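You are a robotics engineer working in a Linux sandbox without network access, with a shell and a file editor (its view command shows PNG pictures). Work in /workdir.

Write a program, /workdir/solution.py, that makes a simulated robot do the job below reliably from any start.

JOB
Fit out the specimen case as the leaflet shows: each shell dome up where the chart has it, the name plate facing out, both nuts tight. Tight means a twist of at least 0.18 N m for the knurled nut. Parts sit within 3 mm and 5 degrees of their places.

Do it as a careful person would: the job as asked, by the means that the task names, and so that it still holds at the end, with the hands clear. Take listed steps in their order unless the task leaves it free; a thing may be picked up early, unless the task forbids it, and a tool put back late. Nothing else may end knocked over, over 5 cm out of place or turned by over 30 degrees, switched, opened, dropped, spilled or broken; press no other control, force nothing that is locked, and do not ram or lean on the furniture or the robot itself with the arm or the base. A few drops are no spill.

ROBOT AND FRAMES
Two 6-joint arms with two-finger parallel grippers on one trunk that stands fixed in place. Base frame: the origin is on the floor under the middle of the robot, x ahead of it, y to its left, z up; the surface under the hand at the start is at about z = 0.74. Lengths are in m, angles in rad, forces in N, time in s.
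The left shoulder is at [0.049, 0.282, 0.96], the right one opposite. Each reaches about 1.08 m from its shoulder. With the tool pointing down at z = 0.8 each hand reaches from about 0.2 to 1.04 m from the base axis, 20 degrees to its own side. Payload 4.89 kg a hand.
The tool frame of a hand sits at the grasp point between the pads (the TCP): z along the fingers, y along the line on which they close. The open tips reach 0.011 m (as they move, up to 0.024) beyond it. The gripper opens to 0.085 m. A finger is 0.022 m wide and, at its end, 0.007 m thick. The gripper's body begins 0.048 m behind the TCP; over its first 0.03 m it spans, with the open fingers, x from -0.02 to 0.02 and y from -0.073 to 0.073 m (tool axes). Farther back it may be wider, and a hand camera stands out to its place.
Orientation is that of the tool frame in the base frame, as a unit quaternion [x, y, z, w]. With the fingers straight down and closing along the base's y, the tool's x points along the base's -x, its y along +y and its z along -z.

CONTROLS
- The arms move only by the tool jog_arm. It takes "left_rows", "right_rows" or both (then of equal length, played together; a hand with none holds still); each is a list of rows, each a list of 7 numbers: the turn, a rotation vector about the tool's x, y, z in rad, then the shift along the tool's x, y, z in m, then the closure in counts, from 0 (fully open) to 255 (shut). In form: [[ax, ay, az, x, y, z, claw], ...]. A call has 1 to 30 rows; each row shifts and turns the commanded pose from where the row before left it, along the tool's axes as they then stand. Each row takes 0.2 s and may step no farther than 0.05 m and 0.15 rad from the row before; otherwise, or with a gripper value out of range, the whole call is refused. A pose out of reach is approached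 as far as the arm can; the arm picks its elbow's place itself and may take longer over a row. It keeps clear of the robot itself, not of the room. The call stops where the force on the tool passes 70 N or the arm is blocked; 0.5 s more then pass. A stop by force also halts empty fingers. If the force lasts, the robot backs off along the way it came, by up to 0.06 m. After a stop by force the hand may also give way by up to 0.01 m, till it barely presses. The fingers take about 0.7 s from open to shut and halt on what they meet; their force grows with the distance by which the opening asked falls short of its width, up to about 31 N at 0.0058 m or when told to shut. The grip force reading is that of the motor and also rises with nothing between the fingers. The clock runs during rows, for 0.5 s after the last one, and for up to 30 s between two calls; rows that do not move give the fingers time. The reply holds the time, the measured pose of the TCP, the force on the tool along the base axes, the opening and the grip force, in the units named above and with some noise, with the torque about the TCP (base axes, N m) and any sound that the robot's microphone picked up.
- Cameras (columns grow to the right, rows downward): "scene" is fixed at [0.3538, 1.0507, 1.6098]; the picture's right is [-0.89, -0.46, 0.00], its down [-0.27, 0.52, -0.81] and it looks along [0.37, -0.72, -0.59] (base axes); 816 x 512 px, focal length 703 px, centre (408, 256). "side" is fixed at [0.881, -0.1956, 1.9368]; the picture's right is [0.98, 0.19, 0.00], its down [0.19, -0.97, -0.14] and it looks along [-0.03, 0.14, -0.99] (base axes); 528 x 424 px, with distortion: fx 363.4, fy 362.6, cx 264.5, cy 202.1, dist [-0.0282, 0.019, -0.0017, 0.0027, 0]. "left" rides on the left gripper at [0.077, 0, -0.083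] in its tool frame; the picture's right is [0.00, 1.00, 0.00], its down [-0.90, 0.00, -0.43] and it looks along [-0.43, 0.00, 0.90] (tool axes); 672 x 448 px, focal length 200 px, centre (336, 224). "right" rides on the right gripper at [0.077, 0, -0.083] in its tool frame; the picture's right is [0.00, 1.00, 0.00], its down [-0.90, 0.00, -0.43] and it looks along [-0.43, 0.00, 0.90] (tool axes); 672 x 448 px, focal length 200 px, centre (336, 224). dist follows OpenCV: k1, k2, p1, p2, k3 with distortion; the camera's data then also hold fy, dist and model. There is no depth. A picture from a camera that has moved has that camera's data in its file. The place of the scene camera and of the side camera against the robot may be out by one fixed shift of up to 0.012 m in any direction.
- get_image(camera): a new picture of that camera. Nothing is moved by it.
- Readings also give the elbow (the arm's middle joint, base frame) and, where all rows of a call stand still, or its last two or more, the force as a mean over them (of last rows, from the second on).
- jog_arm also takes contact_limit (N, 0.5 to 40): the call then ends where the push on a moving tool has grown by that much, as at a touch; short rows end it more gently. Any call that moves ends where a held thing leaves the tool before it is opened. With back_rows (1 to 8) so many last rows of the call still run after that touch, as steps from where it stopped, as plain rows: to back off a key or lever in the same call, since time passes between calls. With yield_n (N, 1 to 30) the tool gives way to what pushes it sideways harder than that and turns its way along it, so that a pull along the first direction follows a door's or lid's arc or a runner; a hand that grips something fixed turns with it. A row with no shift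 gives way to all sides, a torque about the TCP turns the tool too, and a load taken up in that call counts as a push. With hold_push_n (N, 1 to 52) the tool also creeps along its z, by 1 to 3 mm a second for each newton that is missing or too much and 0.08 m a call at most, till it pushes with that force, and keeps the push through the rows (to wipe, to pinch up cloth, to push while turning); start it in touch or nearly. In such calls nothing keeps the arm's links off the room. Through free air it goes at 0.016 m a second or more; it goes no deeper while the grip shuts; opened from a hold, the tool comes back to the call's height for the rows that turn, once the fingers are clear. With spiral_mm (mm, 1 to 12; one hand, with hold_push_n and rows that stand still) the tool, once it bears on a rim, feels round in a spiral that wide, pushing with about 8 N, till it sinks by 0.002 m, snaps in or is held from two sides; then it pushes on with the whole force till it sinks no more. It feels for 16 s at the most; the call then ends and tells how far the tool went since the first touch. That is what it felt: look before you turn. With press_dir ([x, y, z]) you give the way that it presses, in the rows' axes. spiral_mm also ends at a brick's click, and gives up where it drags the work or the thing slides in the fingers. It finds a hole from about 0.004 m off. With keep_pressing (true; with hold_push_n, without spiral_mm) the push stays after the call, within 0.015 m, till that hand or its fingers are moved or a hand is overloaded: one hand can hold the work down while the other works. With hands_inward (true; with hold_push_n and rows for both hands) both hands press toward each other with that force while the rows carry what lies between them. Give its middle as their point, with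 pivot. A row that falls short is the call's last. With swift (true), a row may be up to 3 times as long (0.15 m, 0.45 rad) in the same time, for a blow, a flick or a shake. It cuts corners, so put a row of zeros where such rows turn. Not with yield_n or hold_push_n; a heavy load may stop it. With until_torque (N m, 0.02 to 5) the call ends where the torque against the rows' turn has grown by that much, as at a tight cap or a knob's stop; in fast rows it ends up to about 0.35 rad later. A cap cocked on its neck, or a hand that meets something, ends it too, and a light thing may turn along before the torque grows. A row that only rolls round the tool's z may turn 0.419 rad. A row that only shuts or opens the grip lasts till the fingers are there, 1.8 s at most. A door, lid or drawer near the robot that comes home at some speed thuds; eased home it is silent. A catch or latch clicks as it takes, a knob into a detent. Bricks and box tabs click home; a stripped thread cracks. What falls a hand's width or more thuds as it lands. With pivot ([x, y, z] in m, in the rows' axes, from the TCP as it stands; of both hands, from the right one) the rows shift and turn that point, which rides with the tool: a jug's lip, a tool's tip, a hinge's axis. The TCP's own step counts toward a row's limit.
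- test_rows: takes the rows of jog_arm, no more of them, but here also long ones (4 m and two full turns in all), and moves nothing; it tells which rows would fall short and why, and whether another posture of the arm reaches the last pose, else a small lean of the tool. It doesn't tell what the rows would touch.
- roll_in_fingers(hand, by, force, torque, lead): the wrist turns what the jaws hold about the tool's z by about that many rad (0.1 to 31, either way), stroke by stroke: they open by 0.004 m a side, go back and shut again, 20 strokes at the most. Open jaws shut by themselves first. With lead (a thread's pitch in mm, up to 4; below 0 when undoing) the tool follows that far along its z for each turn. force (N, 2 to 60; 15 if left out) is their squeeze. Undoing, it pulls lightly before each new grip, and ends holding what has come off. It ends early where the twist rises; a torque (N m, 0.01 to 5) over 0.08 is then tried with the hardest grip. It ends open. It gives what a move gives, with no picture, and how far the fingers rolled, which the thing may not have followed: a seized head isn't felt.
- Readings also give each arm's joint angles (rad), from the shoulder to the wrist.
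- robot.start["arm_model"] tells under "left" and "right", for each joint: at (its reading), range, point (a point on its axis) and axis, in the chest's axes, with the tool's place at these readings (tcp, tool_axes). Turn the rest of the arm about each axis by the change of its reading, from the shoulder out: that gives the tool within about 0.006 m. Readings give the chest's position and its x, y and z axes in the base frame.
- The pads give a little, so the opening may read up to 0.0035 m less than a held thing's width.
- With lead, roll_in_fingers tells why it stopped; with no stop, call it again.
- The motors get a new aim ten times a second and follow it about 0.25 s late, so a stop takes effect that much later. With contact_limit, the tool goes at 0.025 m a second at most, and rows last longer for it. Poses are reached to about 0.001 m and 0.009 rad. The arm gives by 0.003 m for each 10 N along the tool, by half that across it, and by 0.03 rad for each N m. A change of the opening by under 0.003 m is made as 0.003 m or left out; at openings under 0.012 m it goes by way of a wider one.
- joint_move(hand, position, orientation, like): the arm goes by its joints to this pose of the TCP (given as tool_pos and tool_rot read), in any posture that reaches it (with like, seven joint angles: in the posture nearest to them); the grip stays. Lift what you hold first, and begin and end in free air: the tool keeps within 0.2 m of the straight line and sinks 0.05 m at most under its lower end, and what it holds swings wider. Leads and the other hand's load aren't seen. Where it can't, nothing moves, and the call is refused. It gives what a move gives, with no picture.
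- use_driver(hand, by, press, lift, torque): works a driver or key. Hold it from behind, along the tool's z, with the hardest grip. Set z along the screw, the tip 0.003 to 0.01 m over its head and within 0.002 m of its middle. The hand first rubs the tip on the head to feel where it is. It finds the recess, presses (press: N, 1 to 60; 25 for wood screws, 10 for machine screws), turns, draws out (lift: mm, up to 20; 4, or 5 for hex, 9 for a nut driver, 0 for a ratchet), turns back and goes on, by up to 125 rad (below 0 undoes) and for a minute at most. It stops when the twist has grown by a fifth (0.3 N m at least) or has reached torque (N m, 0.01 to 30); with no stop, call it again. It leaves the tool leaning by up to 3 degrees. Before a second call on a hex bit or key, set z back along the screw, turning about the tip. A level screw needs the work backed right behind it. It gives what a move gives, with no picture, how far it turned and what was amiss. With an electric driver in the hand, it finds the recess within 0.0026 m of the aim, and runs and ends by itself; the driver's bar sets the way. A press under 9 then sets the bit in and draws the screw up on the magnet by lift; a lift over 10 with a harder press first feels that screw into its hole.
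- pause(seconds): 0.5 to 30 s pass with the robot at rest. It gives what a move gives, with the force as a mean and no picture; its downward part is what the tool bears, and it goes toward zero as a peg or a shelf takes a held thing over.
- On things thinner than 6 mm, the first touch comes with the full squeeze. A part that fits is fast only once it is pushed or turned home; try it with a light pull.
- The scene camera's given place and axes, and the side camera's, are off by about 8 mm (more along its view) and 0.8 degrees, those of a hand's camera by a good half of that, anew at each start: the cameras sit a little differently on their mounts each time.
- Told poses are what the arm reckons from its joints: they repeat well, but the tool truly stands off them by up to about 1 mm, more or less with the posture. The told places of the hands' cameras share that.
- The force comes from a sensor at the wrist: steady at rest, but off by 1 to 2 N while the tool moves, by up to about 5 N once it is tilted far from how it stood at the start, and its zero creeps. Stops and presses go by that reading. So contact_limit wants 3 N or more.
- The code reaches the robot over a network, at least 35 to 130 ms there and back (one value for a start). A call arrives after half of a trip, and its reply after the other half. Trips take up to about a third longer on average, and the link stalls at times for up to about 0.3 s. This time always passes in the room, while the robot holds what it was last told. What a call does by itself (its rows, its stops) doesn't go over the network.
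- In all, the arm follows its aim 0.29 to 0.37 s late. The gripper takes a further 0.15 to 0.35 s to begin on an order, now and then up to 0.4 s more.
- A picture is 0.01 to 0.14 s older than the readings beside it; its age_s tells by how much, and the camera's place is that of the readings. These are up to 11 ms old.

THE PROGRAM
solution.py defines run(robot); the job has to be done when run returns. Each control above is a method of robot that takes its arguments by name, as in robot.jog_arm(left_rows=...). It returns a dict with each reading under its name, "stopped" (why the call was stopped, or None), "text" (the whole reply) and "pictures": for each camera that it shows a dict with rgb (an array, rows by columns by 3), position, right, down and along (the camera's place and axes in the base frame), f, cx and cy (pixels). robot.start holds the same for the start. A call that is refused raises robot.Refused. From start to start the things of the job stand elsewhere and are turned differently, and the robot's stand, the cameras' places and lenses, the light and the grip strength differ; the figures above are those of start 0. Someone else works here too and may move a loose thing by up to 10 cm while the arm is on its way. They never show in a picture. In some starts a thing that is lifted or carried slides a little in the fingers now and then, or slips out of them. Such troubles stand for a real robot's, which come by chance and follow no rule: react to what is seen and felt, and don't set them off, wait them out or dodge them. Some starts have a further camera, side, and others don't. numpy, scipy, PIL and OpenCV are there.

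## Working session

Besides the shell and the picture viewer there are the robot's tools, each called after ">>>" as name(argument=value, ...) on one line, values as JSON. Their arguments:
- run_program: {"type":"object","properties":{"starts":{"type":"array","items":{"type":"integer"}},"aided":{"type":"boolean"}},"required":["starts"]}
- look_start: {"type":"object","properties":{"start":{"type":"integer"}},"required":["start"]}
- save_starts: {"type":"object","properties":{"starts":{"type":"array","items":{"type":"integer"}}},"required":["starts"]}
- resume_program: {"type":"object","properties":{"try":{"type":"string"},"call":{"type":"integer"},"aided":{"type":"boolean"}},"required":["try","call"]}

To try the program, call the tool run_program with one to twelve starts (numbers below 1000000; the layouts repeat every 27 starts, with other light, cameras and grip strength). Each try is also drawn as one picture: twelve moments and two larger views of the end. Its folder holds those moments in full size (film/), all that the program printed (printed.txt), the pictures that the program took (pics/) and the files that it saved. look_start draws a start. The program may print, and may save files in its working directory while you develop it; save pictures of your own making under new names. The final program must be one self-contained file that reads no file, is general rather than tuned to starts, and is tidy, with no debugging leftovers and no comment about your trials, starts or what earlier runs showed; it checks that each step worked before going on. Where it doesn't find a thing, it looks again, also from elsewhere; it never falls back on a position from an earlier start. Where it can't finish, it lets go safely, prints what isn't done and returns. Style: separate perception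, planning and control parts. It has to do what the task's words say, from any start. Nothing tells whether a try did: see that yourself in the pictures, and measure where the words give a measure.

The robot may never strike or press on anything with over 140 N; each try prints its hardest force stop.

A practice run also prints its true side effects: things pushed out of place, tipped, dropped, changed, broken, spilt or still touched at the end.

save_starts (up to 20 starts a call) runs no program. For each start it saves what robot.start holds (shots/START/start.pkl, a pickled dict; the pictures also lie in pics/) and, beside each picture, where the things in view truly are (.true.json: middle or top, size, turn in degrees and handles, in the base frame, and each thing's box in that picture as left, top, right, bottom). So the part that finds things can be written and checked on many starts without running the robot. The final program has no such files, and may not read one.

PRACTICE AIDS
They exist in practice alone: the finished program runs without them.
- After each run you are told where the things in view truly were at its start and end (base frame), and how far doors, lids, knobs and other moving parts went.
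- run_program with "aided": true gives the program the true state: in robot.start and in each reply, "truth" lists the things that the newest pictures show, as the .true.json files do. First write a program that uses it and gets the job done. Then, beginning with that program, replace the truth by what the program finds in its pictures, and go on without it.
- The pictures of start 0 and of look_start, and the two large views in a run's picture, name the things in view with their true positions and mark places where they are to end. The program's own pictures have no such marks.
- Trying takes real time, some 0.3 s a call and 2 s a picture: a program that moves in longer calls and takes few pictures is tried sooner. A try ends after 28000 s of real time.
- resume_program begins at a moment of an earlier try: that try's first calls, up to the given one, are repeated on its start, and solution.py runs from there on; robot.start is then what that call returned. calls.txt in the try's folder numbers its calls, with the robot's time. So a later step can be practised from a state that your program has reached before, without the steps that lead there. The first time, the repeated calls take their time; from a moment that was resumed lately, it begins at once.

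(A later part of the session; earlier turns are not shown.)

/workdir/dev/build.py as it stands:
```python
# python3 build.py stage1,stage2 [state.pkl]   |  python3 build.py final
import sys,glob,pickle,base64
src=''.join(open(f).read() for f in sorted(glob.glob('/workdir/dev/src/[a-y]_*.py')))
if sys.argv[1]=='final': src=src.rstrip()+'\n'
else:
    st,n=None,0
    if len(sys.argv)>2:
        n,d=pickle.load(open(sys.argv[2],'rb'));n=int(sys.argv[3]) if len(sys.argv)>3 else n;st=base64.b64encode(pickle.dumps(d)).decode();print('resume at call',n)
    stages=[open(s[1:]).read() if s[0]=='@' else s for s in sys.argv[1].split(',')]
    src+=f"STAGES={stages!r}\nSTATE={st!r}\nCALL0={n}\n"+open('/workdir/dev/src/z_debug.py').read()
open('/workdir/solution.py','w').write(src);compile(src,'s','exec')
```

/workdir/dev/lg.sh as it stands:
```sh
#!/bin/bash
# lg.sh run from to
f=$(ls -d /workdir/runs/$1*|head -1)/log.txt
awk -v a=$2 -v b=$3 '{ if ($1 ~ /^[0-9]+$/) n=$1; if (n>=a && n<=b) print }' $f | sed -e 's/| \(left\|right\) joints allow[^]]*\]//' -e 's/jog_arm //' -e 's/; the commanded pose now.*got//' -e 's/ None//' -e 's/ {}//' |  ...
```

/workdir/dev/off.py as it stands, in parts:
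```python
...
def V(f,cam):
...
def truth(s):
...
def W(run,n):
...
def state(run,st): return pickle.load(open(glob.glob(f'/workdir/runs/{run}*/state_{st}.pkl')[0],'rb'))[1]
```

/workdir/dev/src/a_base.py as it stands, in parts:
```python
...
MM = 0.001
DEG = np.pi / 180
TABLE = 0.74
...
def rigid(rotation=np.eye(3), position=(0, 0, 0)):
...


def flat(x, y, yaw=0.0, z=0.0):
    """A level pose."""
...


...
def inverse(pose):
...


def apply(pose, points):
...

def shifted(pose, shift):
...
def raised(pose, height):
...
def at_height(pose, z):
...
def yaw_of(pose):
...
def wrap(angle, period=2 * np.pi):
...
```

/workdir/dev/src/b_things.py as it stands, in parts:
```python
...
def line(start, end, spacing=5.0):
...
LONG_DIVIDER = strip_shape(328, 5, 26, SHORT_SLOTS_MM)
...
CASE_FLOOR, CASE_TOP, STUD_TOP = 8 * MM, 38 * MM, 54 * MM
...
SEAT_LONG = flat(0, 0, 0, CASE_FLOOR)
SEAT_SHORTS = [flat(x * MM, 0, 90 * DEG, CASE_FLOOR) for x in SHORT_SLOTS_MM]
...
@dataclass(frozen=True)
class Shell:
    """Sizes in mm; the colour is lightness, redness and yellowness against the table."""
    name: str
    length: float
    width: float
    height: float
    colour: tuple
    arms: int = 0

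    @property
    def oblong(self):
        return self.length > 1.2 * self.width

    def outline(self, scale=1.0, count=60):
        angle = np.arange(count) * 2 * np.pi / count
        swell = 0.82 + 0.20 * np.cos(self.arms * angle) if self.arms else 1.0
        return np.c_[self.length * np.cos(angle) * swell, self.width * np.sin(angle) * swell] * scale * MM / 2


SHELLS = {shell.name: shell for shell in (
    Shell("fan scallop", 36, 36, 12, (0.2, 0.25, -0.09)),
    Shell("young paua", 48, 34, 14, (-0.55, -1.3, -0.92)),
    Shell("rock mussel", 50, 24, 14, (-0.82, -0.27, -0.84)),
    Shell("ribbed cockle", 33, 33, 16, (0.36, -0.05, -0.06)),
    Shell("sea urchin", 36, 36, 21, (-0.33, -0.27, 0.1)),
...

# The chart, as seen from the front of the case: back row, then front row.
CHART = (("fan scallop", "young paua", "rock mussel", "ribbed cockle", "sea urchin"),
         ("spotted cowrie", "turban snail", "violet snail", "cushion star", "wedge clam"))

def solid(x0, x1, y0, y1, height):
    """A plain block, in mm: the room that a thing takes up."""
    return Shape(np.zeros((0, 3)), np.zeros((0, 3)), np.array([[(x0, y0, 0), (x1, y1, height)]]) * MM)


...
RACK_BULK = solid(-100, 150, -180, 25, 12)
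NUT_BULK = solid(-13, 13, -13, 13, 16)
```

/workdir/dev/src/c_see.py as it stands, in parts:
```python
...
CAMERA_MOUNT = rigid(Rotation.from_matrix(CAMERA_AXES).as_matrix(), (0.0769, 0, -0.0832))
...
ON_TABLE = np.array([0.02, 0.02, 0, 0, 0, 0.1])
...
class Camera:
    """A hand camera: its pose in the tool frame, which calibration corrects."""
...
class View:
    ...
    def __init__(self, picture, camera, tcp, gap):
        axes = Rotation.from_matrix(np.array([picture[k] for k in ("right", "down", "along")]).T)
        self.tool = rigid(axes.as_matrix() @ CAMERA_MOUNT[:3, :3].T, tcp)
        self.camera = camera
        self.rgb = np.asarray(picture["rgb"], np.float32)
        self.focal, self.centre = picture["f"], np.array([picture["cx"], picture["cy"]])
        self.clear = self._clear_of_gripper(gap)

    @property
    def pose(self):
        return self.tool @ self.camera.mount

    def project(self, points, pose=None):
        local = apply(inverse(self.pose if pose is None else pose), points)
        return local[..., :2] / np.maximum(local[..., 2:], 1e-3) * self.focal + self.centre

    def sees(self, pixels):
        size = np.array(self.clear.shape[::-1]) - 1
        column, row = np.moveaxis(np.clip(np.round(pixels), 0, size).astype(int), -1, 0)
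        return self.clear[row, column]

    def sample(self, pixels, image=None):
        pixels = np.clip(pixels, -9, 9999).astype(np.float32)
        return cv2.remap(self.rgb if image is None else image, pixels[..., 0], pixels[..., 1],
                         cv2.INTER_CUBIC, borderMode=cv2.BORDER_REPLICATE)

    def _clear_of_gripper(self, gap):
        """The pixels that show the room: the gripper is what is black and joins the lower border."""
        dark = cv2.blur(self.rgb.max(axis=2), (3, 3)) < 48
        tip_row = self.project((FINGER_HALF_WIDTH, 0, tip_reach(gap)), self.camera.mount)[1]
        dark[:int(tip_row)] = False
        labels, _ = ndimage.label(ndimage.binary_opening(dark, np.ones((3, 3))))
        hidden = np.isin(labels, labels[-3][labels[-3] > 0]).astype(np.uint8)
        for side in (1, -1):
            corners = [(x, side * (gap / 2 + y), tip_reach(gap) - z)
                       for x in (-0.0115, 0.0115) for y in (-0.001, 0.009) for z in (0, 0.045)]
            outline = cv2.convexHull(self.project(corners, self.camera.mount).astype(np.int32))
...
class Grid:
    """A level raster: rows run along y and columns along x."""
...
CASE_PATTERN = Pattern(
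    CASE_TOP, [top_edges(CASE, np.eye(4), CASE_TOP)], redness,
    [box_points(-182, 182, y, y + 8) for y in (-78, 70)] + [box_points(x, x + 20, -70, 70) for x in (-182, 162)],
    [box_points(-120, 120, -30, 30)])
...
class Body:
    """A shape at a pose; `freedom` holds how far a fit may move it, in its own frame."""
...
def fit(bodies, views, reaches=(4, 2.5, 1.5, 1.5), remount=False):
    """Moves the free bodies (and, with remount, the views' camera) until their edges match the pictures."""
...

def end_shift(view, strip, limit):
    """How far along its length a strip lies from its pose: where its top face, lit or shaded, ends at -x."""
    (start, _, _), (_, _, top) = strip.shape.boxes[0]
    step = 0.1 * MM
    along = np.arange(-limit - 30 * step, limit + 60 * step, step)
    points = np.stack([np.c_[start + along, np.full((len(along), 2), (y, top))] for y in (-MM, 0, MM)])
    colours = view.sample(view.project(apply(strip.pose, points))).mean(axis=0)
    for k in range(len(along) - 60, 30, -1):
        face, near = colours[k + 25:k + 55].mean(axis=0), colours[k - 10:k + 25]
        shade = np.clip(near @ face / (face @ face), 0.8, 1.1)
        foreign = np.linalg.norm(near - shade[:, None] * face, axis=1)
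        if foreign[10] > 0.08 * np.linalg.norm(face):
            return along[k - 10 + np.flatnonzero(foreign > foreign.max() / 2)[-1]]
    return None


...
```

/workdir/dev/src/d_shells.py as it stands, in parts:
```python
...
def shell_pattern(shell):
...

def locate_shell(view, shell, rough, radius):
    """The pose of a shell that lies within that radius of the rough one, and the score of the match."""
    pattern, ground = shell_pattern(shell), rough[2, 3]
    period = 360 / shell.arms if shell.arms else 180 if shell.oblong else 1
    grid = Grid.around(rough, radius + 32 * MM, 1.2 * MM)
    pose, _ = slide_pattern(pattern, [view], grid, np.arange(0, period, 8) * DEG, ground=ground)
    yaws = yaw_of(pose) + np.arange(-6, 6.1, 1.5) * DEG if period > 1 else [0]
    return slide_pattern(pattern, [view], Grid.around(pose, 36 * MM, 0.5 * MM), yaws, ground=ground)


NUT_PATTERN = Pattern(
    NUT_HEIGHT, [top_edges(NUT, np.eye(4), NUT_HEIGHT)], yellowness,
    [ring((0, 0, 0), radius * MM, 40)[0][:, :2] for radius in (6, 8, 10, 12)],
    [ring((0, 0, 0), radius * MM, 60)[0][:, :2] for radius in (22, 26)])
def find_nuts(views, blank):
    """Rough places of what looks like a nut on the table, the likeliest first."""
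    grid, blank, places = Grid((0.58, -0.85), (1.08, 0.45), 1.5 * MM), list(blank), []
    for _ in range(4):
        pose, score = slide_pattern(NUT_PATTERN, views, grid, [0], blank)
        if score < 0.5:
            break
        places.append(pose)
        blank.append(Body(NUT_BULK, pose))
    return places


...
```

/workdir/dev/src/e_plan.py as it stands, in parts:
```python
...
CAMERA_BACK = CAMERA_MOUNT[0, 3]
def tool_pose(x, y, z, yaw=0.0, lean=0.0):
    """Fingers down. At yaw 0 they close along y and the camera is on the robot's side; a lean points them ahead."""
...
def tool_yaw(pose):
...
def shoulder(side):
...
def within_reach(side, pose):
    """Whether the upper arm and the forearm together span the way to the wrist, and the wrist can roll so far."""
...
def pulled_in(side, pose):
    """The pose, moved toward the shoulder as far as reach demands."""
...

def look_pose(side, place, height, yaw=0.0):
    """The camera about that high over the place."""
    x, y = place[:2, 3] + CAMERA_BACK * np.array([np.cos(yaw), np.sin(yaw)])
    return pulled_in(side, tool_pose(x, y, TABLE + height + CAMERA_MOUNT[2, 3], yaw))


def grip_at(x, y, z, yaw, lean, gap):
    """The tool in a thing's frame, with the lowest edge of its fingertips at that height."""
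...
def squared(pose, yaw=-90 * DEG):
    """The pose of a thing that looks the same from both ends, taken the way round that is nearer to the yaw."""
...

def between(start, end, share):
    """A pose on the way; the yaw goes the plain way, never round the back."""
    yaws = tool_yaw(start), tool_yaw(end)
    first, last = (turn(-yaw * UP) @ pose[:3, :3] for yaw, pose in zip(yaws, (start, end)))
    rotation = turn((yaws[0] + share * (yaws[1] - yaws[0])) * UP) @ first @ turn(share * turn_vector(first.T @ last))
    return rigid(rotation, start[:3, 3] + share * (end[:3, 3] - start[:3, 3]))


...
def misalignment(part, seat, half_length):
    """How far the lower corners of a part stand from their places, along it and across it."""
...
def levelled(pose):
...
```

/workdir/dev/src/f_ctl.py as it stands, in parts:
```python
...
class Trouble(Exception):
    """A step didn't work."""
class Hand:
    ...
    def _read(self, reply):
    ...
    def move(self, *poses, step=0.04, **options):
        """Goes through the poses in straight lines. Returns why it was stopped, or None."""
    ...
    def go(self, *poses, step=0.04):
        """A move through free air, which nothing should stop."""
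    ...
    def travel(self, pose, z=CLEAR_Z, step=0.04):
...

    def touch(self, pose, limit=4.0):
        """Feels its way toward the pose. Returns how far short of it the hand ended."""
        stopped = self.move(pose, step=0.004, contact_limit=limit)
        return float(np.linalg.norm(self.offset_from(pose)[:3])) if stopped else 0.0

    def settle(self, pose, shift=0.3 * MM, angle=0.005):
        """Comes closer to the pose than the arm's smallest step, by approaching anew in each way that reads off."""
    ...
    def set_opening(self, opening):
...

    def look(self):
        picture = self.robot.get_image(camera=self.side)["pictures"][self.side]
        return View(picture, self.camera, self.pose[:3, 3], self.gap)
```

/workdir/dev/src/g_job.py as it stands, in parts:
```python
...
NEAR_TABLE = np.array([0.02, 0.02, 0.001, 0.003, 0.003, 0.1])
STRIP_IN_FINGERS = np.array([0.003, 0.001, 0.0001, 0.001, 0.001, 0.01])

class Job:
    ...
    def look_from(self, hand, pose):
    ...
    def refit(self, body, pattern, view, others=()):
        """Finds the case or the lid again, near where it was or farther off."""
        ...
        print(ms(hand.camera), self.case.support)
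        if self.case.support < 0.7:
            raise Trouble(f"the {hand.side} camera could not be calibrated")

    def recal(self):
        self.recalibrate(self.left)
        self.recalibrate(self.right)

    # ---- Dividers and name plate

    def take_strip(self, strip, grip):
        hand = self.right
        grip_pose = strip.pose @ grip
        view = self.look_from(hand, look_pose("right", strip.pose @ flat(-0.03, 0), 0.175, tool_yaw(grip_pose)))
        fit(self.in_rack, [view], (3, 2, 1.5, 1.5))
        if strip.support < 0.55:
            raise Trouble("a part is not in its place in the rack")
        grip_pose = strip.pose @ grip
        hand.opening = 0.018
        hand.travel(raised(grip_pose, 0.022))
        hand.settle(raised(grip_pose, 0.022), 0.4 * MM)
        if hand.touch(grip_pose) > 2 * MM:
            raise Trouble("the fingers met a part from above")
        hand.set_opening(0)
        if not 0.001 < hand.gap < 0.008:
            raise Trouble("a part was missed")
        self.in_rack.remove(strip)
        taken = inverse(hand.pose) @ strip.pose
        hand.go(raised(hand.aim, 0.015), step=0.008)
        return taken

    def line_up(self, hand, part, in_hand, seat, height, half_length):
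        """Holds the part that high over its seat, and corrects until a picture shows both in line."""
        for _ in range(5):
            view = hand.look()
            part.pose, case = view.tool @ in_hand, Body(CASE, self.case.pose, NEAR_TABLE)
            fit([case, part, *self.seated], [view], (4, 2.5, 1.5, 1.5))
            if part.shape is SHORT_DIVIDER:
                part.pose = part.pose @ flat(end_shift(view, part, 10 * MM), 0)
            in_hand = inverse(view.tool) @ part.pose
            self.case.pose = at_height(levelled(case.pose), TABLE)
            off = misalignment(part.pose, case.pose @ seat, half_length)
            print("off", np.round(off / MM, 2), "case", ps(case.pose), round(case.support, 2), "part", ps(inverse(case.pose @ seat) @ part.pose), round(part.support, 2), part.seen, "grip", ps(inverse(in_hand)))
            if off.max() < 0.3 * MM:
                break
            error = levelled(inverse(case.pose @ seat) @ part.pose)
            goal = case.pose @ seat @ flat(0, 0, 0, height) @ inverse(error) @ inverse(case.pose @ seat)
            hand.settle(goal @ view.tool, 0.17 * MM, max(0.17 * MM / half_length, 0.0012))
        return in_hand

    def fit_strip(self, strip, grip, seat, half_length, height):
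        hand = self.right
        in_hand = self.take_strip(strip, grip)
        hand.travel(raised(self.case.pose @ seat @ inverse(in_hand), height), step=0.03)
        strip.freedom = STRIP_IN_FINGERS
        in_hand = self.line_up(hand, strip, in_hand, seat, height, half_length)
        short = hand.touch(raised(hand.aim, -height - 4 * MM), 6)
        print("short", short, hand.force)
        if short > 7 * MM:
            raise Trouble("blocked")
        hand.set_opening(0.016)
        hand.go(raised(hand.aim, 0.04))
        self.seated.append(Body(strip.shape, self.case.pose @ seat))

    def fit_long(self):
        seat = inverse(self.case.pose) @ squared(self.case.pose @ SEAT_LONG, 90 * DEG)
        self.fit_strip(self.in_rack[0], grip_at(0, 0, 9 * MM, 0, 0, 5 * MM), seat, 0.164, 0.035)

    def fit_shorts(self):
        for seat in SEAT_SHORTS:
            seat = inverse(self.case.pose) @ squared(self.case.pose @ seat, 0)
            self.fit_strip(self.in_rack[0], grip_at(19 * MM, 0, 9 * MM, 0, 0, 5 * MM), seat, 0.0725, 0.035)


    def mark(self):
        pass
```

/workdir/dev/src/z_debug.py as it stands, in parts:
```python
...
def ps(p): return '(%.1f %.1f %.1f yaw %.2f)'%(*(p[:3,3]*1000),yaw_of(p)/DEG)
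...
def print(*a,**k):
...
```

```bash
cd /workdir/dev; ./lg.sh 019 77 112 170; cat > t10.py <<'EOF'
exec(open('off.py').read())
v=W('019',218);cv2.imwrite('/workdir/v/a.png',cv2.resize(v.rgb[::-1,::-1,::-1].astype(np.uint8),None,fx=1.5,fy=1.5))
EOF
python3 t10.py
```

```text
77 right 1 t 148.4 [0.6982, -0.0365, 0.8152] [0.708, -0.706, 0.003, 0.0] F [-0.3, 0.1, -0.7] M [-0.02, -0.03, -0.01] gap 0.0047 28.1 
78 pause right 0 {'seconds': 0.5} t 149.5 [0.6982, -0.0365, 0.8153] [0.708, -0.706, 0.003, 0.0] F [0.0, 0.0, -0.7] M [0.0, 0.0, 0.0] gap 0.0047 28.1 | 
79 right 4 t 150.9 [0.6983, -0.0371, 0.8083] [0.708, -0.706, 0.003, 0.0] F [-0.3, 0.4, -0.1] M [-0.05, -0.02, -0.02] gap 0.0047 28.0 
80 pause right 0 {'seconds': 0.5} t 151.9 [0.6983, -0.0372, 0.8083] [0.708, -0.706, 0.003, 0.0] F [0.0, 0.4, -0.3] M [-0.05, 0.02, -0.02] gap 0.0047 28.5 | 
   # TRY 0 0 at [-0.1  0.   0. ] then [ 0.  -0.6 -6.9] dM [-0.05  0.02 -0.02] dF [0.  0.4 0.4]
81 right 2 t 153.0 [0.6984, -0.0371, 0.8157] [0.708, -0.706, 0.003, 0.0] F [-0.1, 0.3, -0.5] M [-0.04, -0.02, 0.0] gap 0.0047 28.4 
82 right 1 t 153.8 [0.6987, -0.0357, 0.8155] [0.708, -0.706, 0.003, 0.0] F [-0.3, 0.0, -0.7] M [0.0, -0.06, -0.01] gap 0.0047 29.0 
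83 right 3 t 155.0 [0.6983, -0.036, 0.8154] [0.708, -0.706, 0.001, 0.004] F [0.1, 0.1, -0.4] M [-0.01, 0.01, 0.0] gap 0.0047 28.3 
84 pause right 0 {'seconds': 0.5} t 156.1 [0.6983, -0.0361, 0.8153] [0.708, -0.706, 0.001, 0.004] F [0.4, -0.2, -0.5] M [0.02, 0.05, 0.0] gap 0.0047 28.4 | 
85 right 4 t 157.5 [0.6984, -0.0367, 0.8089] [0.708, -0.706, -0.004, -0.001] F [-0.2, -1.6, 1.9] M [0.23, -0.02, -0.01] gap 0.0047 28.5 
86 pause right 0 {'seconds': 0.5} t 158.6 [0.6984, -0.0367, 0.8088] [0.708, -0.706, -0.003, -0.001] F [-0.4, -1.4, 1.4] M [0.21, -0.03, -0.01] gap 0.0047 28.2 | 
   # TRY 0 0.5 at [0.  0.5 0.2] then [ 0.1 -0.2 -6.3] dM [ 0.19 -0.08 -0.01] dF [-0.8 -1.2  1.9]
87 right 2 t 159.6 [0.6984, -0.0366, 0.8149] [0.708, -0.706, -0.001, 0.002] F [-0.1, 0.6, -0.2] M [-0.09, 0.0, 0.0] gap 0.0047 28.0 
88 right 1 t 160.4 [0.6988, -0.0375, 0.8148] [0.708, -0.707, -0.001, 0.002] F [-0.5, 0.7, -0.5] M [-0.05, 0.02, -0.06] gap 0.0047 28.6 
89 right 3 t 161.7 [0.6983, -0.0375, 0.8148] [0.71, -0.704, -0.001, 0.002] F [-0.2, 0.6, -0.2] M [-0.05, 0.05, -0.07] gap 0.0047 28.2 
90 right 3 t 162.9 [0.6981, -0.037, 0.8147] [-0.706, 0.708, 0.0, -0.001] F [-1.5, 0.2, -0.5] M [-0.04, 0.08, -0.28] gap 0.0053 28.3 
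91 right 3 t 164.1 [0.6986, -0.0372, 0.8152] [0.709, -0.705, 0.001, 0.001] F [-0.2, -0.1, 0.3] M [-0.04, -0.01, -0.01] gap 0.0047 28.3 
92 right 3 t 165.3 [0.6983, -0.0369, 0.8151] [0.71, -0.705, 0.002, 0.002] F [0.1, 0.0, -0.7] M [0.01, 0.01, -0.02] gap 0.0047 28.0 
93 right 3 t 166.6 [0.6984, -0.0371, 0.8148] [0.71, -0.705, 0.002, 0.002] F [0.2, 0.3, -0.5] M [-0.05, 0.01, -0.01] gap 0.0047 27.6 
94 right 3 t 167.8 [0.6984, -0.0372, 0.8151] [0.709, -0.705, 0.0, 0.002] F [0.3, 0.4, 0.9] M [-0.15, -0.01, 0.04] gap 0.0047 28.1 
95 right 3 t 169.0 [0.6982, -0.0369, 0.8145] [0.708, -0.706, 0.0, 0.004] F [0.0, 0.5, -0.8] M [-0.1, 0.03, 0.0] gap 0.0047 28.7 
96 pause right 0 {'seconds': 0.5} t 170.1 [0.6982, -0.0369, 0.8147] [0.708, -0.706, -0.001, 0.003] F [0.4, 0.2, -0.7] M [-0.03, 0.06, 0.0] gap 0.0047 28.5 | 
97 right 4 t 171.5 [0.6983, -0.037, 0.8142] [0.708, -0.706, 0.001, 0.004] F [-3.6, -1.3, 13.8] M [-0.17, 0.12, -0.02] gap 0.0047 28.5 
98 pause right 0 {'seconds': 0.5} t 172.6 [0.6984, -0.037, 0.8142] [0.708, -0.706, 0.001, 0.004] F [-3.3, -1.4, 14.2] M [-0.15, 0.14, -0.02] gap 0.0047 28.4 | 
   # TRY 0 -0.5 at [-0.1 -0.4 -0.7] then [ 0.  -0.5 -1. ] dM [-0.12  0.08 -0.02] dF [-3.7 -1.6 14.9]
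99 right 2 t 173.6 [0.6984, -0.037, 0.8142] [0.708, -0.706, 0.001, 0.004] F [0.0, 0.5, 0.0] M [-0.11, 0.01, 0.0] gap 0.0047 28.5 
100 right 1 t 174.4 [0.6988, -0.0356, 0.815] [0.708, -0.706, -0.001, 0.003] F [0.0, 0.6, 0.1] M [-0.09, 0.0, 0.01] gap 0.0047 28.3 
101 right 3 t 175.7 [0.6981, -0.0353, 0.8147] [0.708, -0.706, 0.0, 0.004] F [0.2, -0.1, 0.1] M [0.01, 0.03, 0.01] gap 0.0047 28.4 
102 right 3 t 176.9 [0.6981, -0.0355, 0.8148] [0.708, -0.706, -0.001, 0.003] F [0.0, 0.2, -0.1] M [-0.04, 0.01, -0.01] gap 0.0047 28.4 
103 right 3 t 178.1 [0.6981, -0.0356, 0.815] [0.708, -0.706, -0.001, 0.003] F [-0.2, 0.6, 0.0] M [-0.09, -0.04, -0.01] gap 0.0047 28.5 
104 right 3 t 179.3 [0.6981, -0.0354, 0.8144] [0.708, -0.706, -0.001, 0.003] F [-0.2, 0.1, 0.7] M [-0.09, 0.01, -0.01] gap 0.0047 28.4 
105 right 3 t 180.6 [0.6981, -0.0351, 0.815] [0.708, -0.706, -0.001, 0.003] F [-0.3, -0.3, 0.0] M [0.07, -0.04, 0.0] gap 0.0047 28.6 
106 right 3 t 181.8 [0.698, -0.035, 0.8147] [0.708, -0.706, -0.001, 0.003] F [0.2, 0.5, -0.3] M [-0.04, 0.04, 0.0] gap 0.0047 27.6 
107 right 3 t 183.0 [0.6983, -0.0355, 0.8145] [0.708, -0.706, -0.001, 0.003] F [-0.2, 0.0, -0.2] M [-0.01, -0.01, 0.0] gap 0.0047 28.0 
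108 pause right 0 {'seconds': 0.5} t 184.1 [0.6983, -0.0355, 0.8146] [0.708, -0.706, -0.001, 0.003] F [0.1, 0.0, 0.1] M [0.0, 0.02, 0.01] gap 0.0047 28.2 | 
109 right 4 t 185.5 [0.6986, -0.0358, 0.8141] [0.708, -0.706, 0.001, 0.003] F [-4.8, -1.1, 14.3] M [-0.18, 0.02, 0.0] gap 0.0047 28.0 
110 pause right 0 {'seconds': 0.5} t 186.6 [0.6987, -0.0358, 0.8141] [0.708, -0.706, 0.001, 0.003] F [-4.2, -0.9, 13.9] M [-0.21, 0.03, 0.01] gap 0.0047 28.1 | 
   # TRY 0 1 at [ 0.   1.  -0.7] then [ 0.3  0.7 -1.1] dM [-0.21  0.01  0.  ] dF [-4.3 -0.9 13.8]
111 right 2 t 187.6 [0.6986, -0.0356, 0.815] [0.708, -0.706, -0.001, 0.003] F [-0.2, 0.3, -0.4] M [-0.05, -0.03, 0.0] gap 0.0047 27.9 
112 right 1 t 188.4 [0.6982, -0.037, 0.8149] [0.708, -0.706, -0.001, 0.003] F [-0.1, 0.3, -0.6] M [-0.02, -0.02, 0.01] gap 0.0047 28.5 
```

View /workdir/v/a.png

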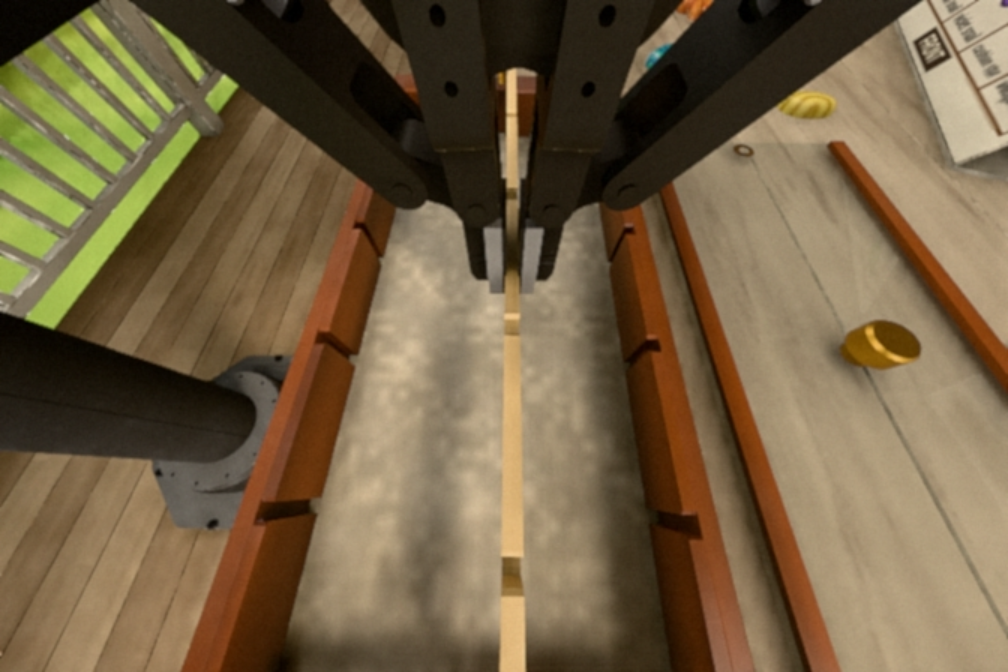

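```bash
cd /workdir/dev; cat > t10.py <<'EOF'
exec(open('off.py').read())
ims=[]
for run,n in (('018',76),('015',80)):
    v=W(run,n)
    P=v.tool@inverse(grip_at(0,0,9*MM,0,0,5*MM))
    rows=[]
    for x0 in (-97.5,-32.5,32.5,97.5,164):
        x,y=np.meshgrid(np.arange(x0-10,x0+10,0.0625),np.arange(-5,5,0.0625))
        im=v.sample(v.project(apply(P,np.dstack([x,y,0*x+26])*MM)))[:,:,::-1].clip(0,255).astype(np.uint8).copy()
        for k in range(-9,10): cv2.line(im,(160+16*k,0),(160+16*k,8 if k%3 else 25),(255,0,0),1)
        rows.append(im)
    ims.append(np.hstack(rows))
for run,n in (('018',61),('015',63)):
    v=W(run,n);P=state(run,'recal')['in_rack'][1][0][2];b=Body(LONG_DIVIDER,P,ON_TABLE/5);fit([b],[v],(3,2,1.5,1.5));P=b.pose
    rows=[]
    for x0 in (-97.5,-32.5,32.5,97.5,164):
        x,y=np.meshgrid(np.arange(x0-10,x0+10,0.0625),np.arange(-5,5,0.0625))
        im=v.sample(v.project(apply(P,np.dstack([x,y,0*x+26])*MM)))[:,:,::-1].clip(0,255).astype(np.uint8).copy()
        for k in range(-9,10): cv2.line(im,(160+16*k,0),(160+16*k,8 if k%3 else 25),(255,0,0),1)
        rows.append(im)
    ims.append(np.hstack(rows))
v=W('018',55);v2=W('015',85)
ims.append(np.hstack([cv2.resize(v.rgb[180:330,0:240,::-1].astype(np.uint8),(800,500),interpolation=cv2.INTER_CUBIC),cv2.resize(v2.rgb[20:270,130:530,::-1].astype(np.uint8),(800,500),interpolation=cv2.INTER_CUBIC)]))
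cv2.imwrite('/workdir/v/a.png',np.vstack(ims))
EOF
python3 t10.py
```

```text
(no output)
```

View /workdir/v/a.png

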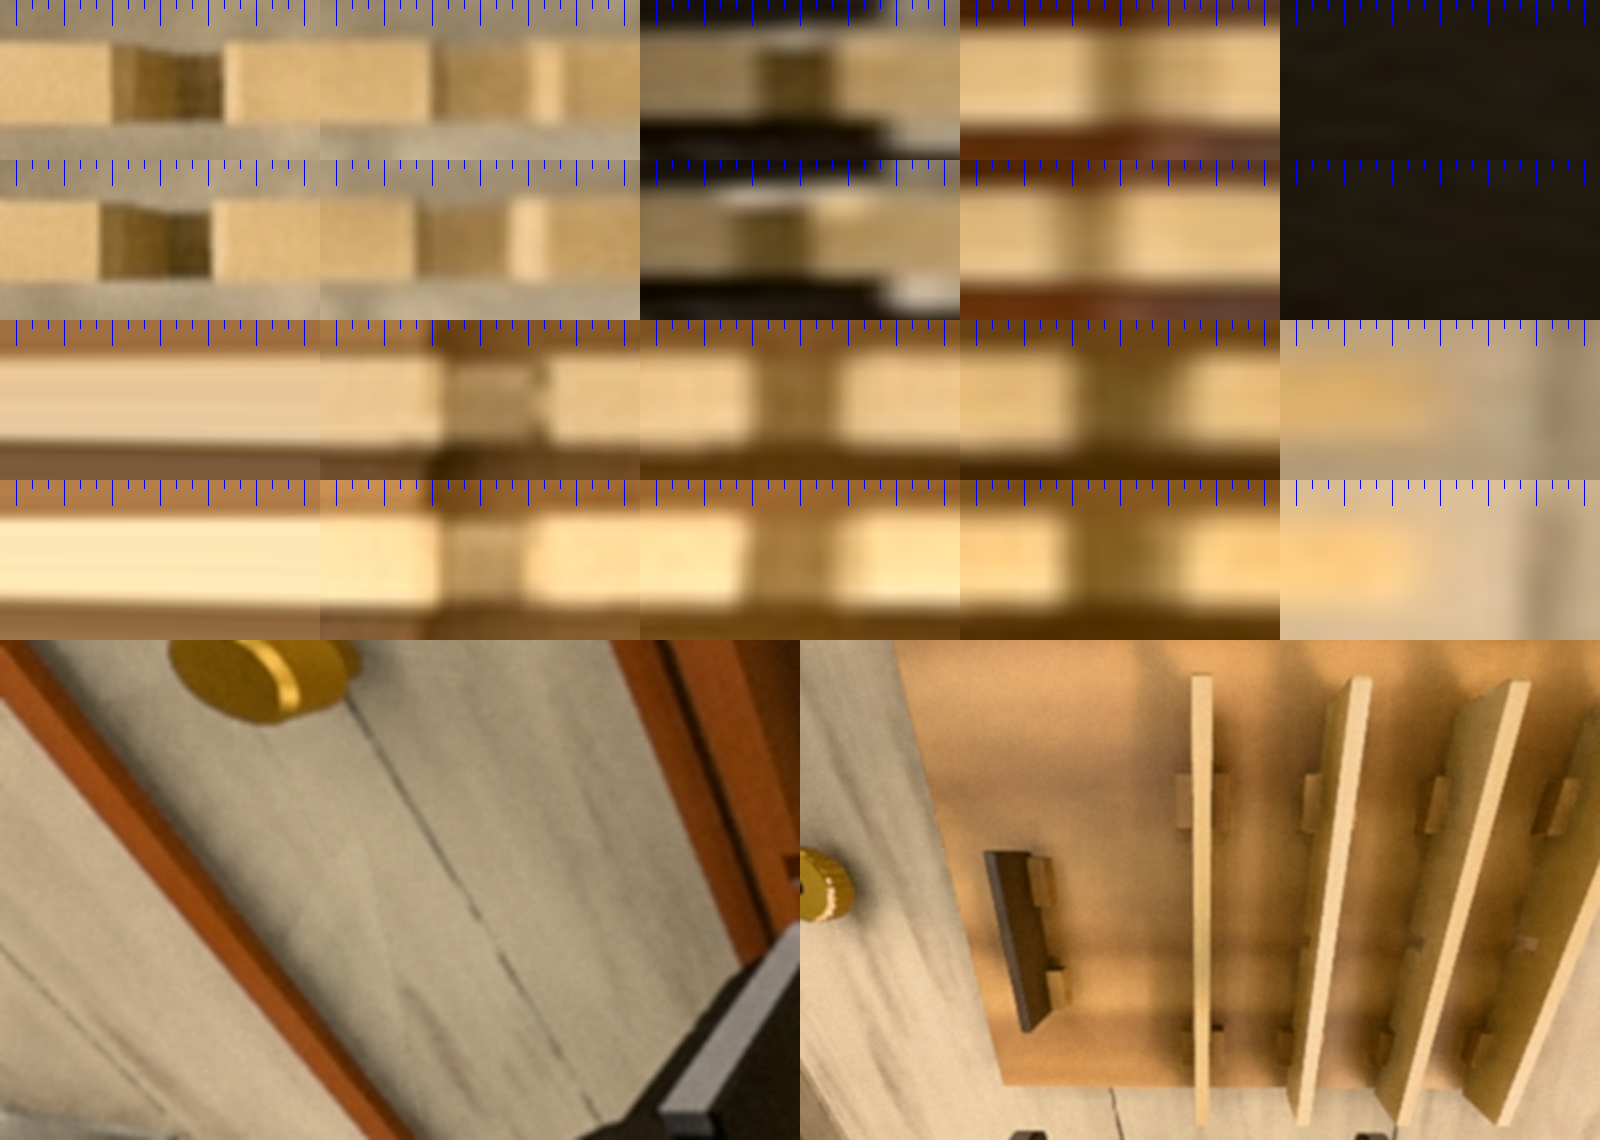

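```bash
cd /workdir/dev
cat > t10.py <<'EOF'
exec(open('off.py').read())
for f in sorted(glob.glob('/workdir/runs/010_start1/*.pkl')):
    v=V(f,Camera());print(f[-12:],np.round(v.tool[:3,3],3),round(tool_yaw(v.tool)/DEG))
for s in range(27):
    T=truth(s);c=[t for t in T if 'case' in t['name']][0];cx,cy=c['centre'][:2]
    sh=[(t['name'],t['centre']) for t in T if t['name'] in SHELLS]
    far=[(n.split()[1][:4],round(p[0],2),round(p[1],2)) for n,p in sh if not within_reach('left',tool_pose(p[0],p[1],0.79))]
    ld=[t for t in T if 'long' in t['name']][0]
    print(s,'case %.3f %.3f'%(cx,cy),'rack %.2f %.2f'%tuple(ld['centre'][:2]),'shell ymin-cy %.3f ymax %.2f'%(min(p[1] for n,p in sh)-cy,max(p[1] for n,p in sh)),far)
EOF
python3 t10.py; cat t9.py | head -40
```

```text
tart1/l0.pkl [0.82 0.33 0.98] 0
tart1/l1.pkl [0.76 0.33 0.9 ] 0
tart1/l2.pkl [0.9  0.22 0.9 ] 0
tart1/lc.pkl [0.95 0.3  0.9 ] 0
tart1/r0.pkl [ 0.82 -0.1   0.98] 0
tart1/r1.pkl [ 0.82 -0.45  0.98] 0
tart1/r2.pkl [ 0.8  -0.1   0.89] 0
tart1/r3.pkl [ 0.78 -0.02  0.92] 80
tart1/r4.pkl [ 0.78 -0.14  0.92] -80
tart1/r5.pkl [ 0.82 -0.4   0.89] 0
0 case 0.901 -0.050 rack 0.81 -0.28 shell ymin-cy 0.230 ymax 0.42 []
1 case 0.901 -0.150 rack 0.84 -0.40 shell ymin-cy 0.095 ymax 0.38 [('scal', 1.0, 0.31), ('paua', 0.99, 0.1), ('urch', 0.93, 0.12), ('snai', 1.04, -0.06)]
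2 case 0.900 0.038 rack 0.83 -0.19 shell ymin-cy 0.246 ymax 0.59 [('paua', 0.97, 0.53)]
3 case 0.913 0.000 rack 0.84 -0.25 shell ymin-cy 0.240 ymax 0.45 [('scal', 0.97, 0.24)]
4 case 0.896 -0.080 rack 0.83 -0.32 shell ymin-cy 0.255 ymax 0.45 [('paua', 0.97, 0.17), ('star', 0.97, 0.31)]
5 case 0.926 -0.141 rack 0.82 -0.42 shell ymin-cy 0.233 ymax 0.34 [('muss', 0.97, 0.21)]
6 case 0.927 -0.124 rack 0.85 -0.36 shell ymin-cy 0.247 ymax 0.46 [('urch', 0.97, 0.25)]
7 case 0.911 -0.024 rack 0.85 -0.28 shell ymin-cy 0.228 ymax 0.47 [('scal', 1.01, 0.2), ('cock', 0.97, 0.47), ('snai', 1.0, 0.31)]
8 case 0.914 -0.111 rack 0.83 -0.34 shell ymin-cy 0.232 ymax 0.40 [('star', 0.94, 0.12)]
9 case 0.916 -0.066 rack 0.85 -0.34 shell ymin-cy 0.270 ymax 0.46 [('cock', 1.0, 0.27)]
10 case 0.901 0.050 rack 0.81 -0.20 shell ymin-cy 0.226 ymax 0.53 []
11 case 0.916 -0.016 rack 0.83 -0.24 shell ymin-cy 0.221 ymax 0.49 [('paua', 1.04, 0.22)]
12 case 0.931 -0.067 rack 0.82 -0.29 shell ymin-cy 0.269 ymax 0.50 [('snai', 0.99, 0.33), ('star', 1.0, 0.24)]
13 case 0.930 -0.078 rack 0.83 -0.36 shell ymin-cy 0.219 ymax 0.44 [('snai', 1.01, 0.23)]
14 case 0.929 -0.063 rack 0.85 -0.33 shell ymin-cy 0.217 ymax 0.46 [('scal', 0.99, 0.18)]
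15 case 0.909 -0.149 rack 0.84 -0.45 shell ymin-cy 0.232 ymax 0.38 [('muss', 0.96, 0.26), ('urch', 0.95, 0.14), ('snai', 1.03, 0.37)]
16 case 0.927 -0.065 rack 0.82 -0.34 shell ymin-cy 0.189 ymax 0.38 []
17 case 0.932 -0.119 rack 0.83 -0.36 shell ymin-cy 0.265 ymax 0.43 [('cowr', 0.98, 0.31)]
18 case 0.914 -0.042 rack 0.83 -0.28 shell ymin-cy 0.224 ymax 0.45 [('star', 0.98, 0.24)]
19 case 0.936 -0.078 rack 0.81 -0.34 shell ymin-cy 0.218 ymax 0.34 [('cock', 0.97, 0.27)]
20 case 0.914 -0.041 rack 0.83 -0.27 shell ymin-cy 0.221 ymax 0.46 [('muss', 1.07, 0.46)]
21 case 0.911 -0.058 rack 0.83 -0.34 shell ymin-cy 0.244 ymax 0.42 [('muss', 0.96, 0.19), ('cock', 0.98, 0.33)]
22 case 0.912 -0.004 rack 0.84 -0.29 shell ymin-cy 0.186 ymax 0.48 [('cock', 0.99, 0.26), ('snai', 1.05, 0.27)]
23 case 0.919 -0.053 rack 0.82 -0.30 shell ymin-cy 0.235 ymax 0.46 [('star', 0.96, 0.2)]
24 case 0.905 -0.060 rack 0.79 -0.29 shell ymin-cy 0.235 ymax 0.43 [('scal', 0.99, 0.27), ('paua', 1.01, 0.19)]
25 case 0.936 0.055 rack 0.81 -0.18 shell ymin-cy 0.220 ymax 0.53 [('snai', 0.99, 0.48)]
26 case 0.936 -0.010 rack 0.79 -0.25 shell ymin-cy 0.272 ymax 0.50 [('paua', 0.99, 0.3)]
from off import *
import re
L=open('../runs/015_start0/log.txt').read().split('\n');ns=[int(L[i-1].split()[0]) for i,l in enumerate(L) if '# off' in l][-7:]
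ims=[]
for n in ns:
    v=W('015',n);g=grip_at(19*MM,0,9*MM,0,0,5*MM);part=Body(SHORT_DIVIDER,v.tool@inverse(g),STRIP_IN_FINGERS)
    e=end_shift(v,part,0.01);part.pose=part.pose@flat(e,0);fit([part],[v]);print(n,e,ps(inverse(part.pose)@v.tool))
    im=draw(v,[part],8);u=v.project(apply(part.pose,(-.0725,0,.026)));x,y=int((672-u[0])*8),int((448-u[1])*8);ims.append(im[y-130:y+130,x-110:x+110])
    c=int(round(u[0]));r=int(u[1]);print(v.rgb[r-7:r+8,c-1:c+2,1].mean(1).round(),round(u[1]-r+7,1))
sheet(ims,7)
```

```bash
cd /workdir/dev; python3 - <<'EOF'
p='src/b_things.py';s=open(p).read()
s=s.replace('''class Shell:
    """Sizes in mm; the colour is lightness, redness and yellowness against the table."""''','''class Piece:
    """A small loose thing. Sizes in mm; the colour is lightness, redness and yellowness against the table."""''').replace("    Shell(","    Piece(")
s=s.replace('''    def outline(self''','''    @property
    def bulk(self):
        return solid(-self.length / 2, self.length / 2, -self.width / 2, self.width / 2, self.height)

    def outline(self''')
s=s.replace('''# The chart, as seen''','''NUTS = [Piece(f"{which} nut", 24, 24, 14, (-0.3, 0.35, 1.2)) for which in ("first", "second")]

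# The chart, as seen''')
s=s.replace('''def solid(''','''def cell_seat(name):
    """Where a shell belongs in the case. As in the leaflet, only the mussel lies along the case."""
    row = 0 if name in CHART[0] else 1
    across = SHELLS[name].oblong and name != "rock mussel"
    return flat((CHART[row].index(name) - 2) * 65 * MM, (35.5 - 71 * row) * MM, 90 * DEG * across, CASE_FLOOR)


def solid(''')
s=s.replace('''NUT_BULK = solid(-13, 13, -13, 13, 16)\n''','')
open(p,'w').write(s)

p='src/d_shells.py';s=open(p).read()
s=s.replace("Body(NUT_BULK, pose)","Body(NUTS[0].bulk, pose)")
s=s.replace('''def locate_shell(view, shell, rough, radius):
    """The pose of a shell that lies within that radius of the rough one, and the score of the match."""
    pattern, ground = shell_pattern(shell), rough[2, 3]
    period = 360 / shell.arms if shell.arms else 180 if shell.oblong else 1
''','''def locate_piece(view, piece, rough, radius):
    """The pose of a piece that lies within that radius of the rough one, and the score of the match."""
    pattern, ground = NUT_PATTERN if piece in NUTS else shell_pattern(piece), rough[2, 3]
    period = 360 / piece.arms if piece.arms else 180 if piece.oblong else 1
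''')
open(p,'w').write(s)

p='src/c_see.py';s=open(p).read()
s=s.replace('''def end_shift(view, strip, limit):
    """How far along its length a strip lies from its pose: where its top face, lit or shaded, ends at -x."""
    (start, _, _), (_, _, top) = strip.shape.boxes[0]
    step = 0.1 * MM
''','''def end_shift(view, strip, start, limit):
    """How far along its length a strip lies from its pose, by where its top face, lit or shaded, should start."""
    top, step = strip.shape.boxes[0, 1, 2], 0.1 * MM
''')
open(p,'w').write(s)

p='src/e_plan.py';s=open(p).read()
s=s.replace('''def look_pose(side, place, height, yaw=0.0):
    """The camera about that high over the place."""
    x, y = place[:2, 3] + CAMERA_BACK * np.array([np.cos(yaw), np.sin(yaw)])
    return pulled_in(side, tool_pose(x, y, TABLE + height + CAMERA_MOUNT[2, 3], yaw))
''','''def look_pose(side, place, height, yaw=0.0, lean=0.0):
    """The camera about that high over the place."""
    x, y = place[:2, 3] + CAMERA_BACK * np.array([np.cos(yaw), np.sin(yaw)])
    return pulled_in(side, tool_pose(x, y, TABLE + height + CAMERA_MOUNT[2, 3], yaw, lean))
''')
s=s.replace('''def between(''','''def clearance(points, bodies):
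    """The level distance of each point from the nearest of the bodies."""
    least = np.full(len(points), np.inf)
    for body in bodies:
        local, (low, high) = apply(inverse(body.pose), points)[:, :2], body.shape.boxes[0, :, :2]
        least = np.minimum(least, np.linalg.norm(local - np.clip(local, low, high), axis=1))
    return least


def reaches_upright(side, place):
    return all(within_reach(side, tool_pose(*place[:2, 3], TABLE + z)) for z in (0.02, 0.1))


def bearing_of(side, place):
    x, y = place[:2, 3] - shoulder(side)[:2]
    return np.arctan2(y, x)


def least_lean(side, place):
    """How far the hand must lean to reach the place."""
    for lean in np.arange(0, 43, 3) * DEG:
        pose = flat(*place[:2, 3], 0, TABLE) @ grip_at(0.008 * (lean > 0), 0, 0, bearing_of(side, place), lean, 0.04)
        if reaches_upright(side, place) or lean and all(within_reach(side, raised(pose, z)) for z in (0, 0.04)):
            return lean
    return np.inf


def piece_grip(side, piece, pose, obstacles):
    """The tool's pose for taking a piece with the fingertips on the ground, and the width between the fingers."""
    lean = least_lean(side, pose)
    if lean:
        yaws = bearing_of(side, pose) + np.array([0, -15, 15]) * DEG
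    elif piece.arms or piece.oblong:
        period = np.pi / (piece.arms or 1)
        yaws = wrap(yaw_of(pose) + np.pi / 2 * bool(piece.arms) + period * np.arange(piece.arms or 1), np.pi)
    else:
        yaws = np.arange(-90, 91, 15) * DEG
    outline = apply(pose, np.c_[piece.outline(), np.zeros(60)])
    options = []
    for yaw in yaws:
        frame = flat(*pose[:2, 3], yaw, pose[2, 3])
        low, high = np.quantile(apply(inverse(frame), outline)[:, 1], (0, 1))
        grip = frame @ grip_at(0.005 * (lean > 0), (low + high) / 2, 0, 0, lean, high - low)
        fingers = [(x, y, 0) for x in (-0.011, 0.011) for y in (low - 0.02, high + 0.02)]
        room = min(clearance(apply(frame, fingers), obstacles).min(), 0.01)
        options.append((room - 0.001 * abs(yaw) - (not within_reach(side, raised(grip, 0.04))), grip, high - low))
    return max(options, key=lambda option: option[0])[1:]


def free_spot(sides, near, obstacles):
    """A clear place on the table that these hands reach upright."""
    points = Grid((0.66, -0.6), (0.9, 0.55), 0.01).points(TABLE).reshape(-1, 3)
    merit = np.minimum(clearance(points, obstacles), 0.06) - 0.03 * np.linalg.norm(points - near[:3, 3], axis=1)
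    for point in points[np.argsort(-merit)]:
        if all(reaches_upright(side, rigid(position=point + (0.02, 0, 0))) for side in sides):
            return rigid(position=point)
    return None


def rosette(pose, frame, along, across, sink):
    """A way that rubs to and fro through the pose in all directions of the frame, and sinks meanwhile."""
    spokes = [(1, 0), (-1, 0), (-0.7, -0.7), (0.7, 0.7), (0, 1), (0, -1), (0.7, -0.7), (-0.7, 0.7), (0, 0)]
    return [shifted(pose, frame[:3, :3] @ (x * along, y * across, -sink * (k + 1) / len(spokes)))
            for k, (x, y) in enumerate(spokes)]


def between(''')
open(p,'w').write(s)

p='src/f_ctl.py';s=open(p).read()
s=s.replace('''    def touch(self, pose, limit=4.0):
        """Feels its way toward the pose. Returns how far short of it the hand ended."""
        stopped = self.move(pose, step=0.004, contact_limit=limit)
''','''    def touch(self, pose, limit=4.0, step=0.0025):
        """Feels its way toward the pose. Returns how far short of it the hand ended."""
        stopped = self.move(pose, step=step, contact_limit=limit)
''')
s=s.replace('''    def look(self):''','''    @property
    def holding(self):
        return self.opening == 0 and self.gap > 1.5 * MM

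    def grasp(self, width, slack):
        self.set_opening(0)
        if not self.holding or abs(self.gap - width) > slack:
            raise Trouble(f"the {self.side} hand missed its grip")

    def check_hold(self):
        if not self.holding:
            raise Trouble(f"the {self.side} hand lost what it held")

    def screw(self, angle, lead, torque):
        """Turns what the jaws hold, stroke by stroke. Returns the robot's report."""
        reply = self.robot.roll_in_fingers(hand=self.side, by=angle, lead=lead, torque=torque)
        self._read(reply)
        self.aim, self.opening = self.pose, self.gap
        return reply

    def look(self):''')
open(p,'w').write(s)

p='src/g_job.py';s=open(p).read()
a=s.index('    # ---- Dividers and name plate')
s=s[:a]+'''    # ---- Dividers and name plate

    def take_strip(self, strip, grip):
        hand = self.right
        grip_pose = strip.pose @ grip
        view = self.look_from(hand, look_pose("right", strip.pose @ flat(-0.03, 0), 0.175, tool_yaw(grip_pose)))
        fit(self.in_rack, [view], (3, 2, 1.5, 1.5))
        print("rack fit", ps(strip.pose), strip.support)
        if strip.support < 0.55:
            raise Trouble("a part is not in its place in the rack")
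        grip_pose = strip.pose @ grip
        hand.opening = 0.018
        hand.travel(raised(grip_pose, 0.022))
        if hand.touch(grip_pose, step=0.004) > 2 * MM:
            raise Trouble("the fingers met a part from above")
        hand.grasp(4.5 * MM, 2 * MM)
        self.in_rack.remove(strip)
        taken = inverse(hand.pose) @ strip.pose
        hand.go(raised(hand.aim, 0.015), step=0.008)
        return taken

    def line_up(self, hand, part, in_hand, seat, landmark, tolerance):
        """Corrects the hand until a picture shows the part in line with the seat, a pose in the case."""
        for _ in range(4):
            hand.check_hold()
            view = hand.look()
            part.pose = view.tool @ in_hand
            self.refit(self.case, CASE_PATTERN, view, [part, *self.seated])
            if landmark:
                part.pose = part.pose @ flat(end_shift(view, part, landmark, 12 * MM) or 0, 0)
            in_hand, place = inverse(view.tool) @ part.pose, self.case.pose @ seat
            off = misalignment(part.pose, place, part.shape.points[:, 0].max())
            print("off", np.round(off / MM, 2), "case", ps(self.case.pose), round(self.case.support, 2), "part", ps(inverse(place) @ part.pose), round(part.support, 2), part.seen, "grip", ps(inverse(in_hand)))
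            if off.max() < tolerance:
                break
            correction = at_height(place, 0) @ inverse(at_height(levelled(part.pose), 0))
            hand.go(correction @ view.tool)
        return in_hand

    def seat_divider(self, divider, in_hand, seat, landmark):
        """Rests the divider on the walls, which sets it level in the fingers, and then rubs it into its slots."""
        hand, rim = self.right, CASE_TOP - CASE_FLOOR
        beside = seat @ flat(0, 9 * MM)
        hand.travel(raised(self.case.pose @ beside @ inverse(in_hand), rim + 0.012), TABLE + 0.08, 0.02)
        divider.freedom = STRIP_IN_FINGERS
        in_hand = self.line_up(hand, divider, in_hand, beside, landmark, 1.5 * MM)
        if not hand.touch(raised(hand.aim, -0.022), 6):
            raise Trouble("a divider didn't come to rest on the walls")
        in_hand = inverse(hand.pose) @ at_height(levelled(hand.pose @ in_hand), TABLE + CASE_TOP)
        above = raised(self.case.pose @ seat @ inverse(in_hand), rim + 0.004)
        hand.go(raised(hand.aim, 0.004), above, step=0.005)
        in_hand = self.line_up(hand, divider, in_hand, seat, landmark, 0.7 * MM)
        hand.go(raised(hand.aim, -0.0055), step=0.003)
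        for _ in range(3):
            hand.go(*rosette(hand.aim, self.case.pose @ seat, 2 * MM, 1.3 * MM, 3 * MM), step=0.0012)
            hand.touch(at_height(hand.aim, above[2, 3] - rim - 0.008), 8, 0.004)
            left = (hand.pose @ in_hand)[2, 3] - TABLE - CASE_FLOOR
            print("left", round(left / MM, 1), "grip", ps(inverse(self.case.pose @ seat) @ hand.pose))
            if left < 4 * MM:
                hand.set_opening(0.016)
                hand.go(raised(hand.aim, 0.04))
                self.seated.append(Body(divider.shape, self.case.pose @ seat))
                return
        raise Trouble("a divider didn't go down into its slots")

    def fit_long(self):
        seat = inverse(self.case.pose) @ squared(self.case.pose @ SEAT_LONG, 90 * DEG)
        divider = self.in_rack[0]
        self.seat_divider(divider, self.take_strip(divider, grip_at(0, 0, 9 * MM, 0, 0, 5 * MM)), seat, -94 * MM)

    def fit_shorts(self):
        for seat in sorted(SEAT_SHORTS, key=lambda seat: -(self.case.pose @ seat)[1, 3]):
            seat = inverse(self.case.pose) @ squared(self.case.pose @ seat, 0)
            divider = self.in_rack[0]
            self.seat_divider(divider, self.take_strip(divider, grip_at(17 * MM, 0, 9 * MM, 0, 0, 5 * MM)), seat, -72.5 * MM)

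    def mark(self):
        pass

'''
s=s.replace("STRIP_IN_FINGERS = np.array([0.003, 0.001, 0.0001, 0.001, 0.001, 0.01])","STRIP_IN_FINGERS = np.array([0, 0.001, 0, 0, 0, 0.01])")
open(p,'w').write(s)
EOF
python3 build.py fit_long,fit_shorts,@x2.py ../runs/018_start0/state_recal.pkl
```

```text
resume at call 59
```

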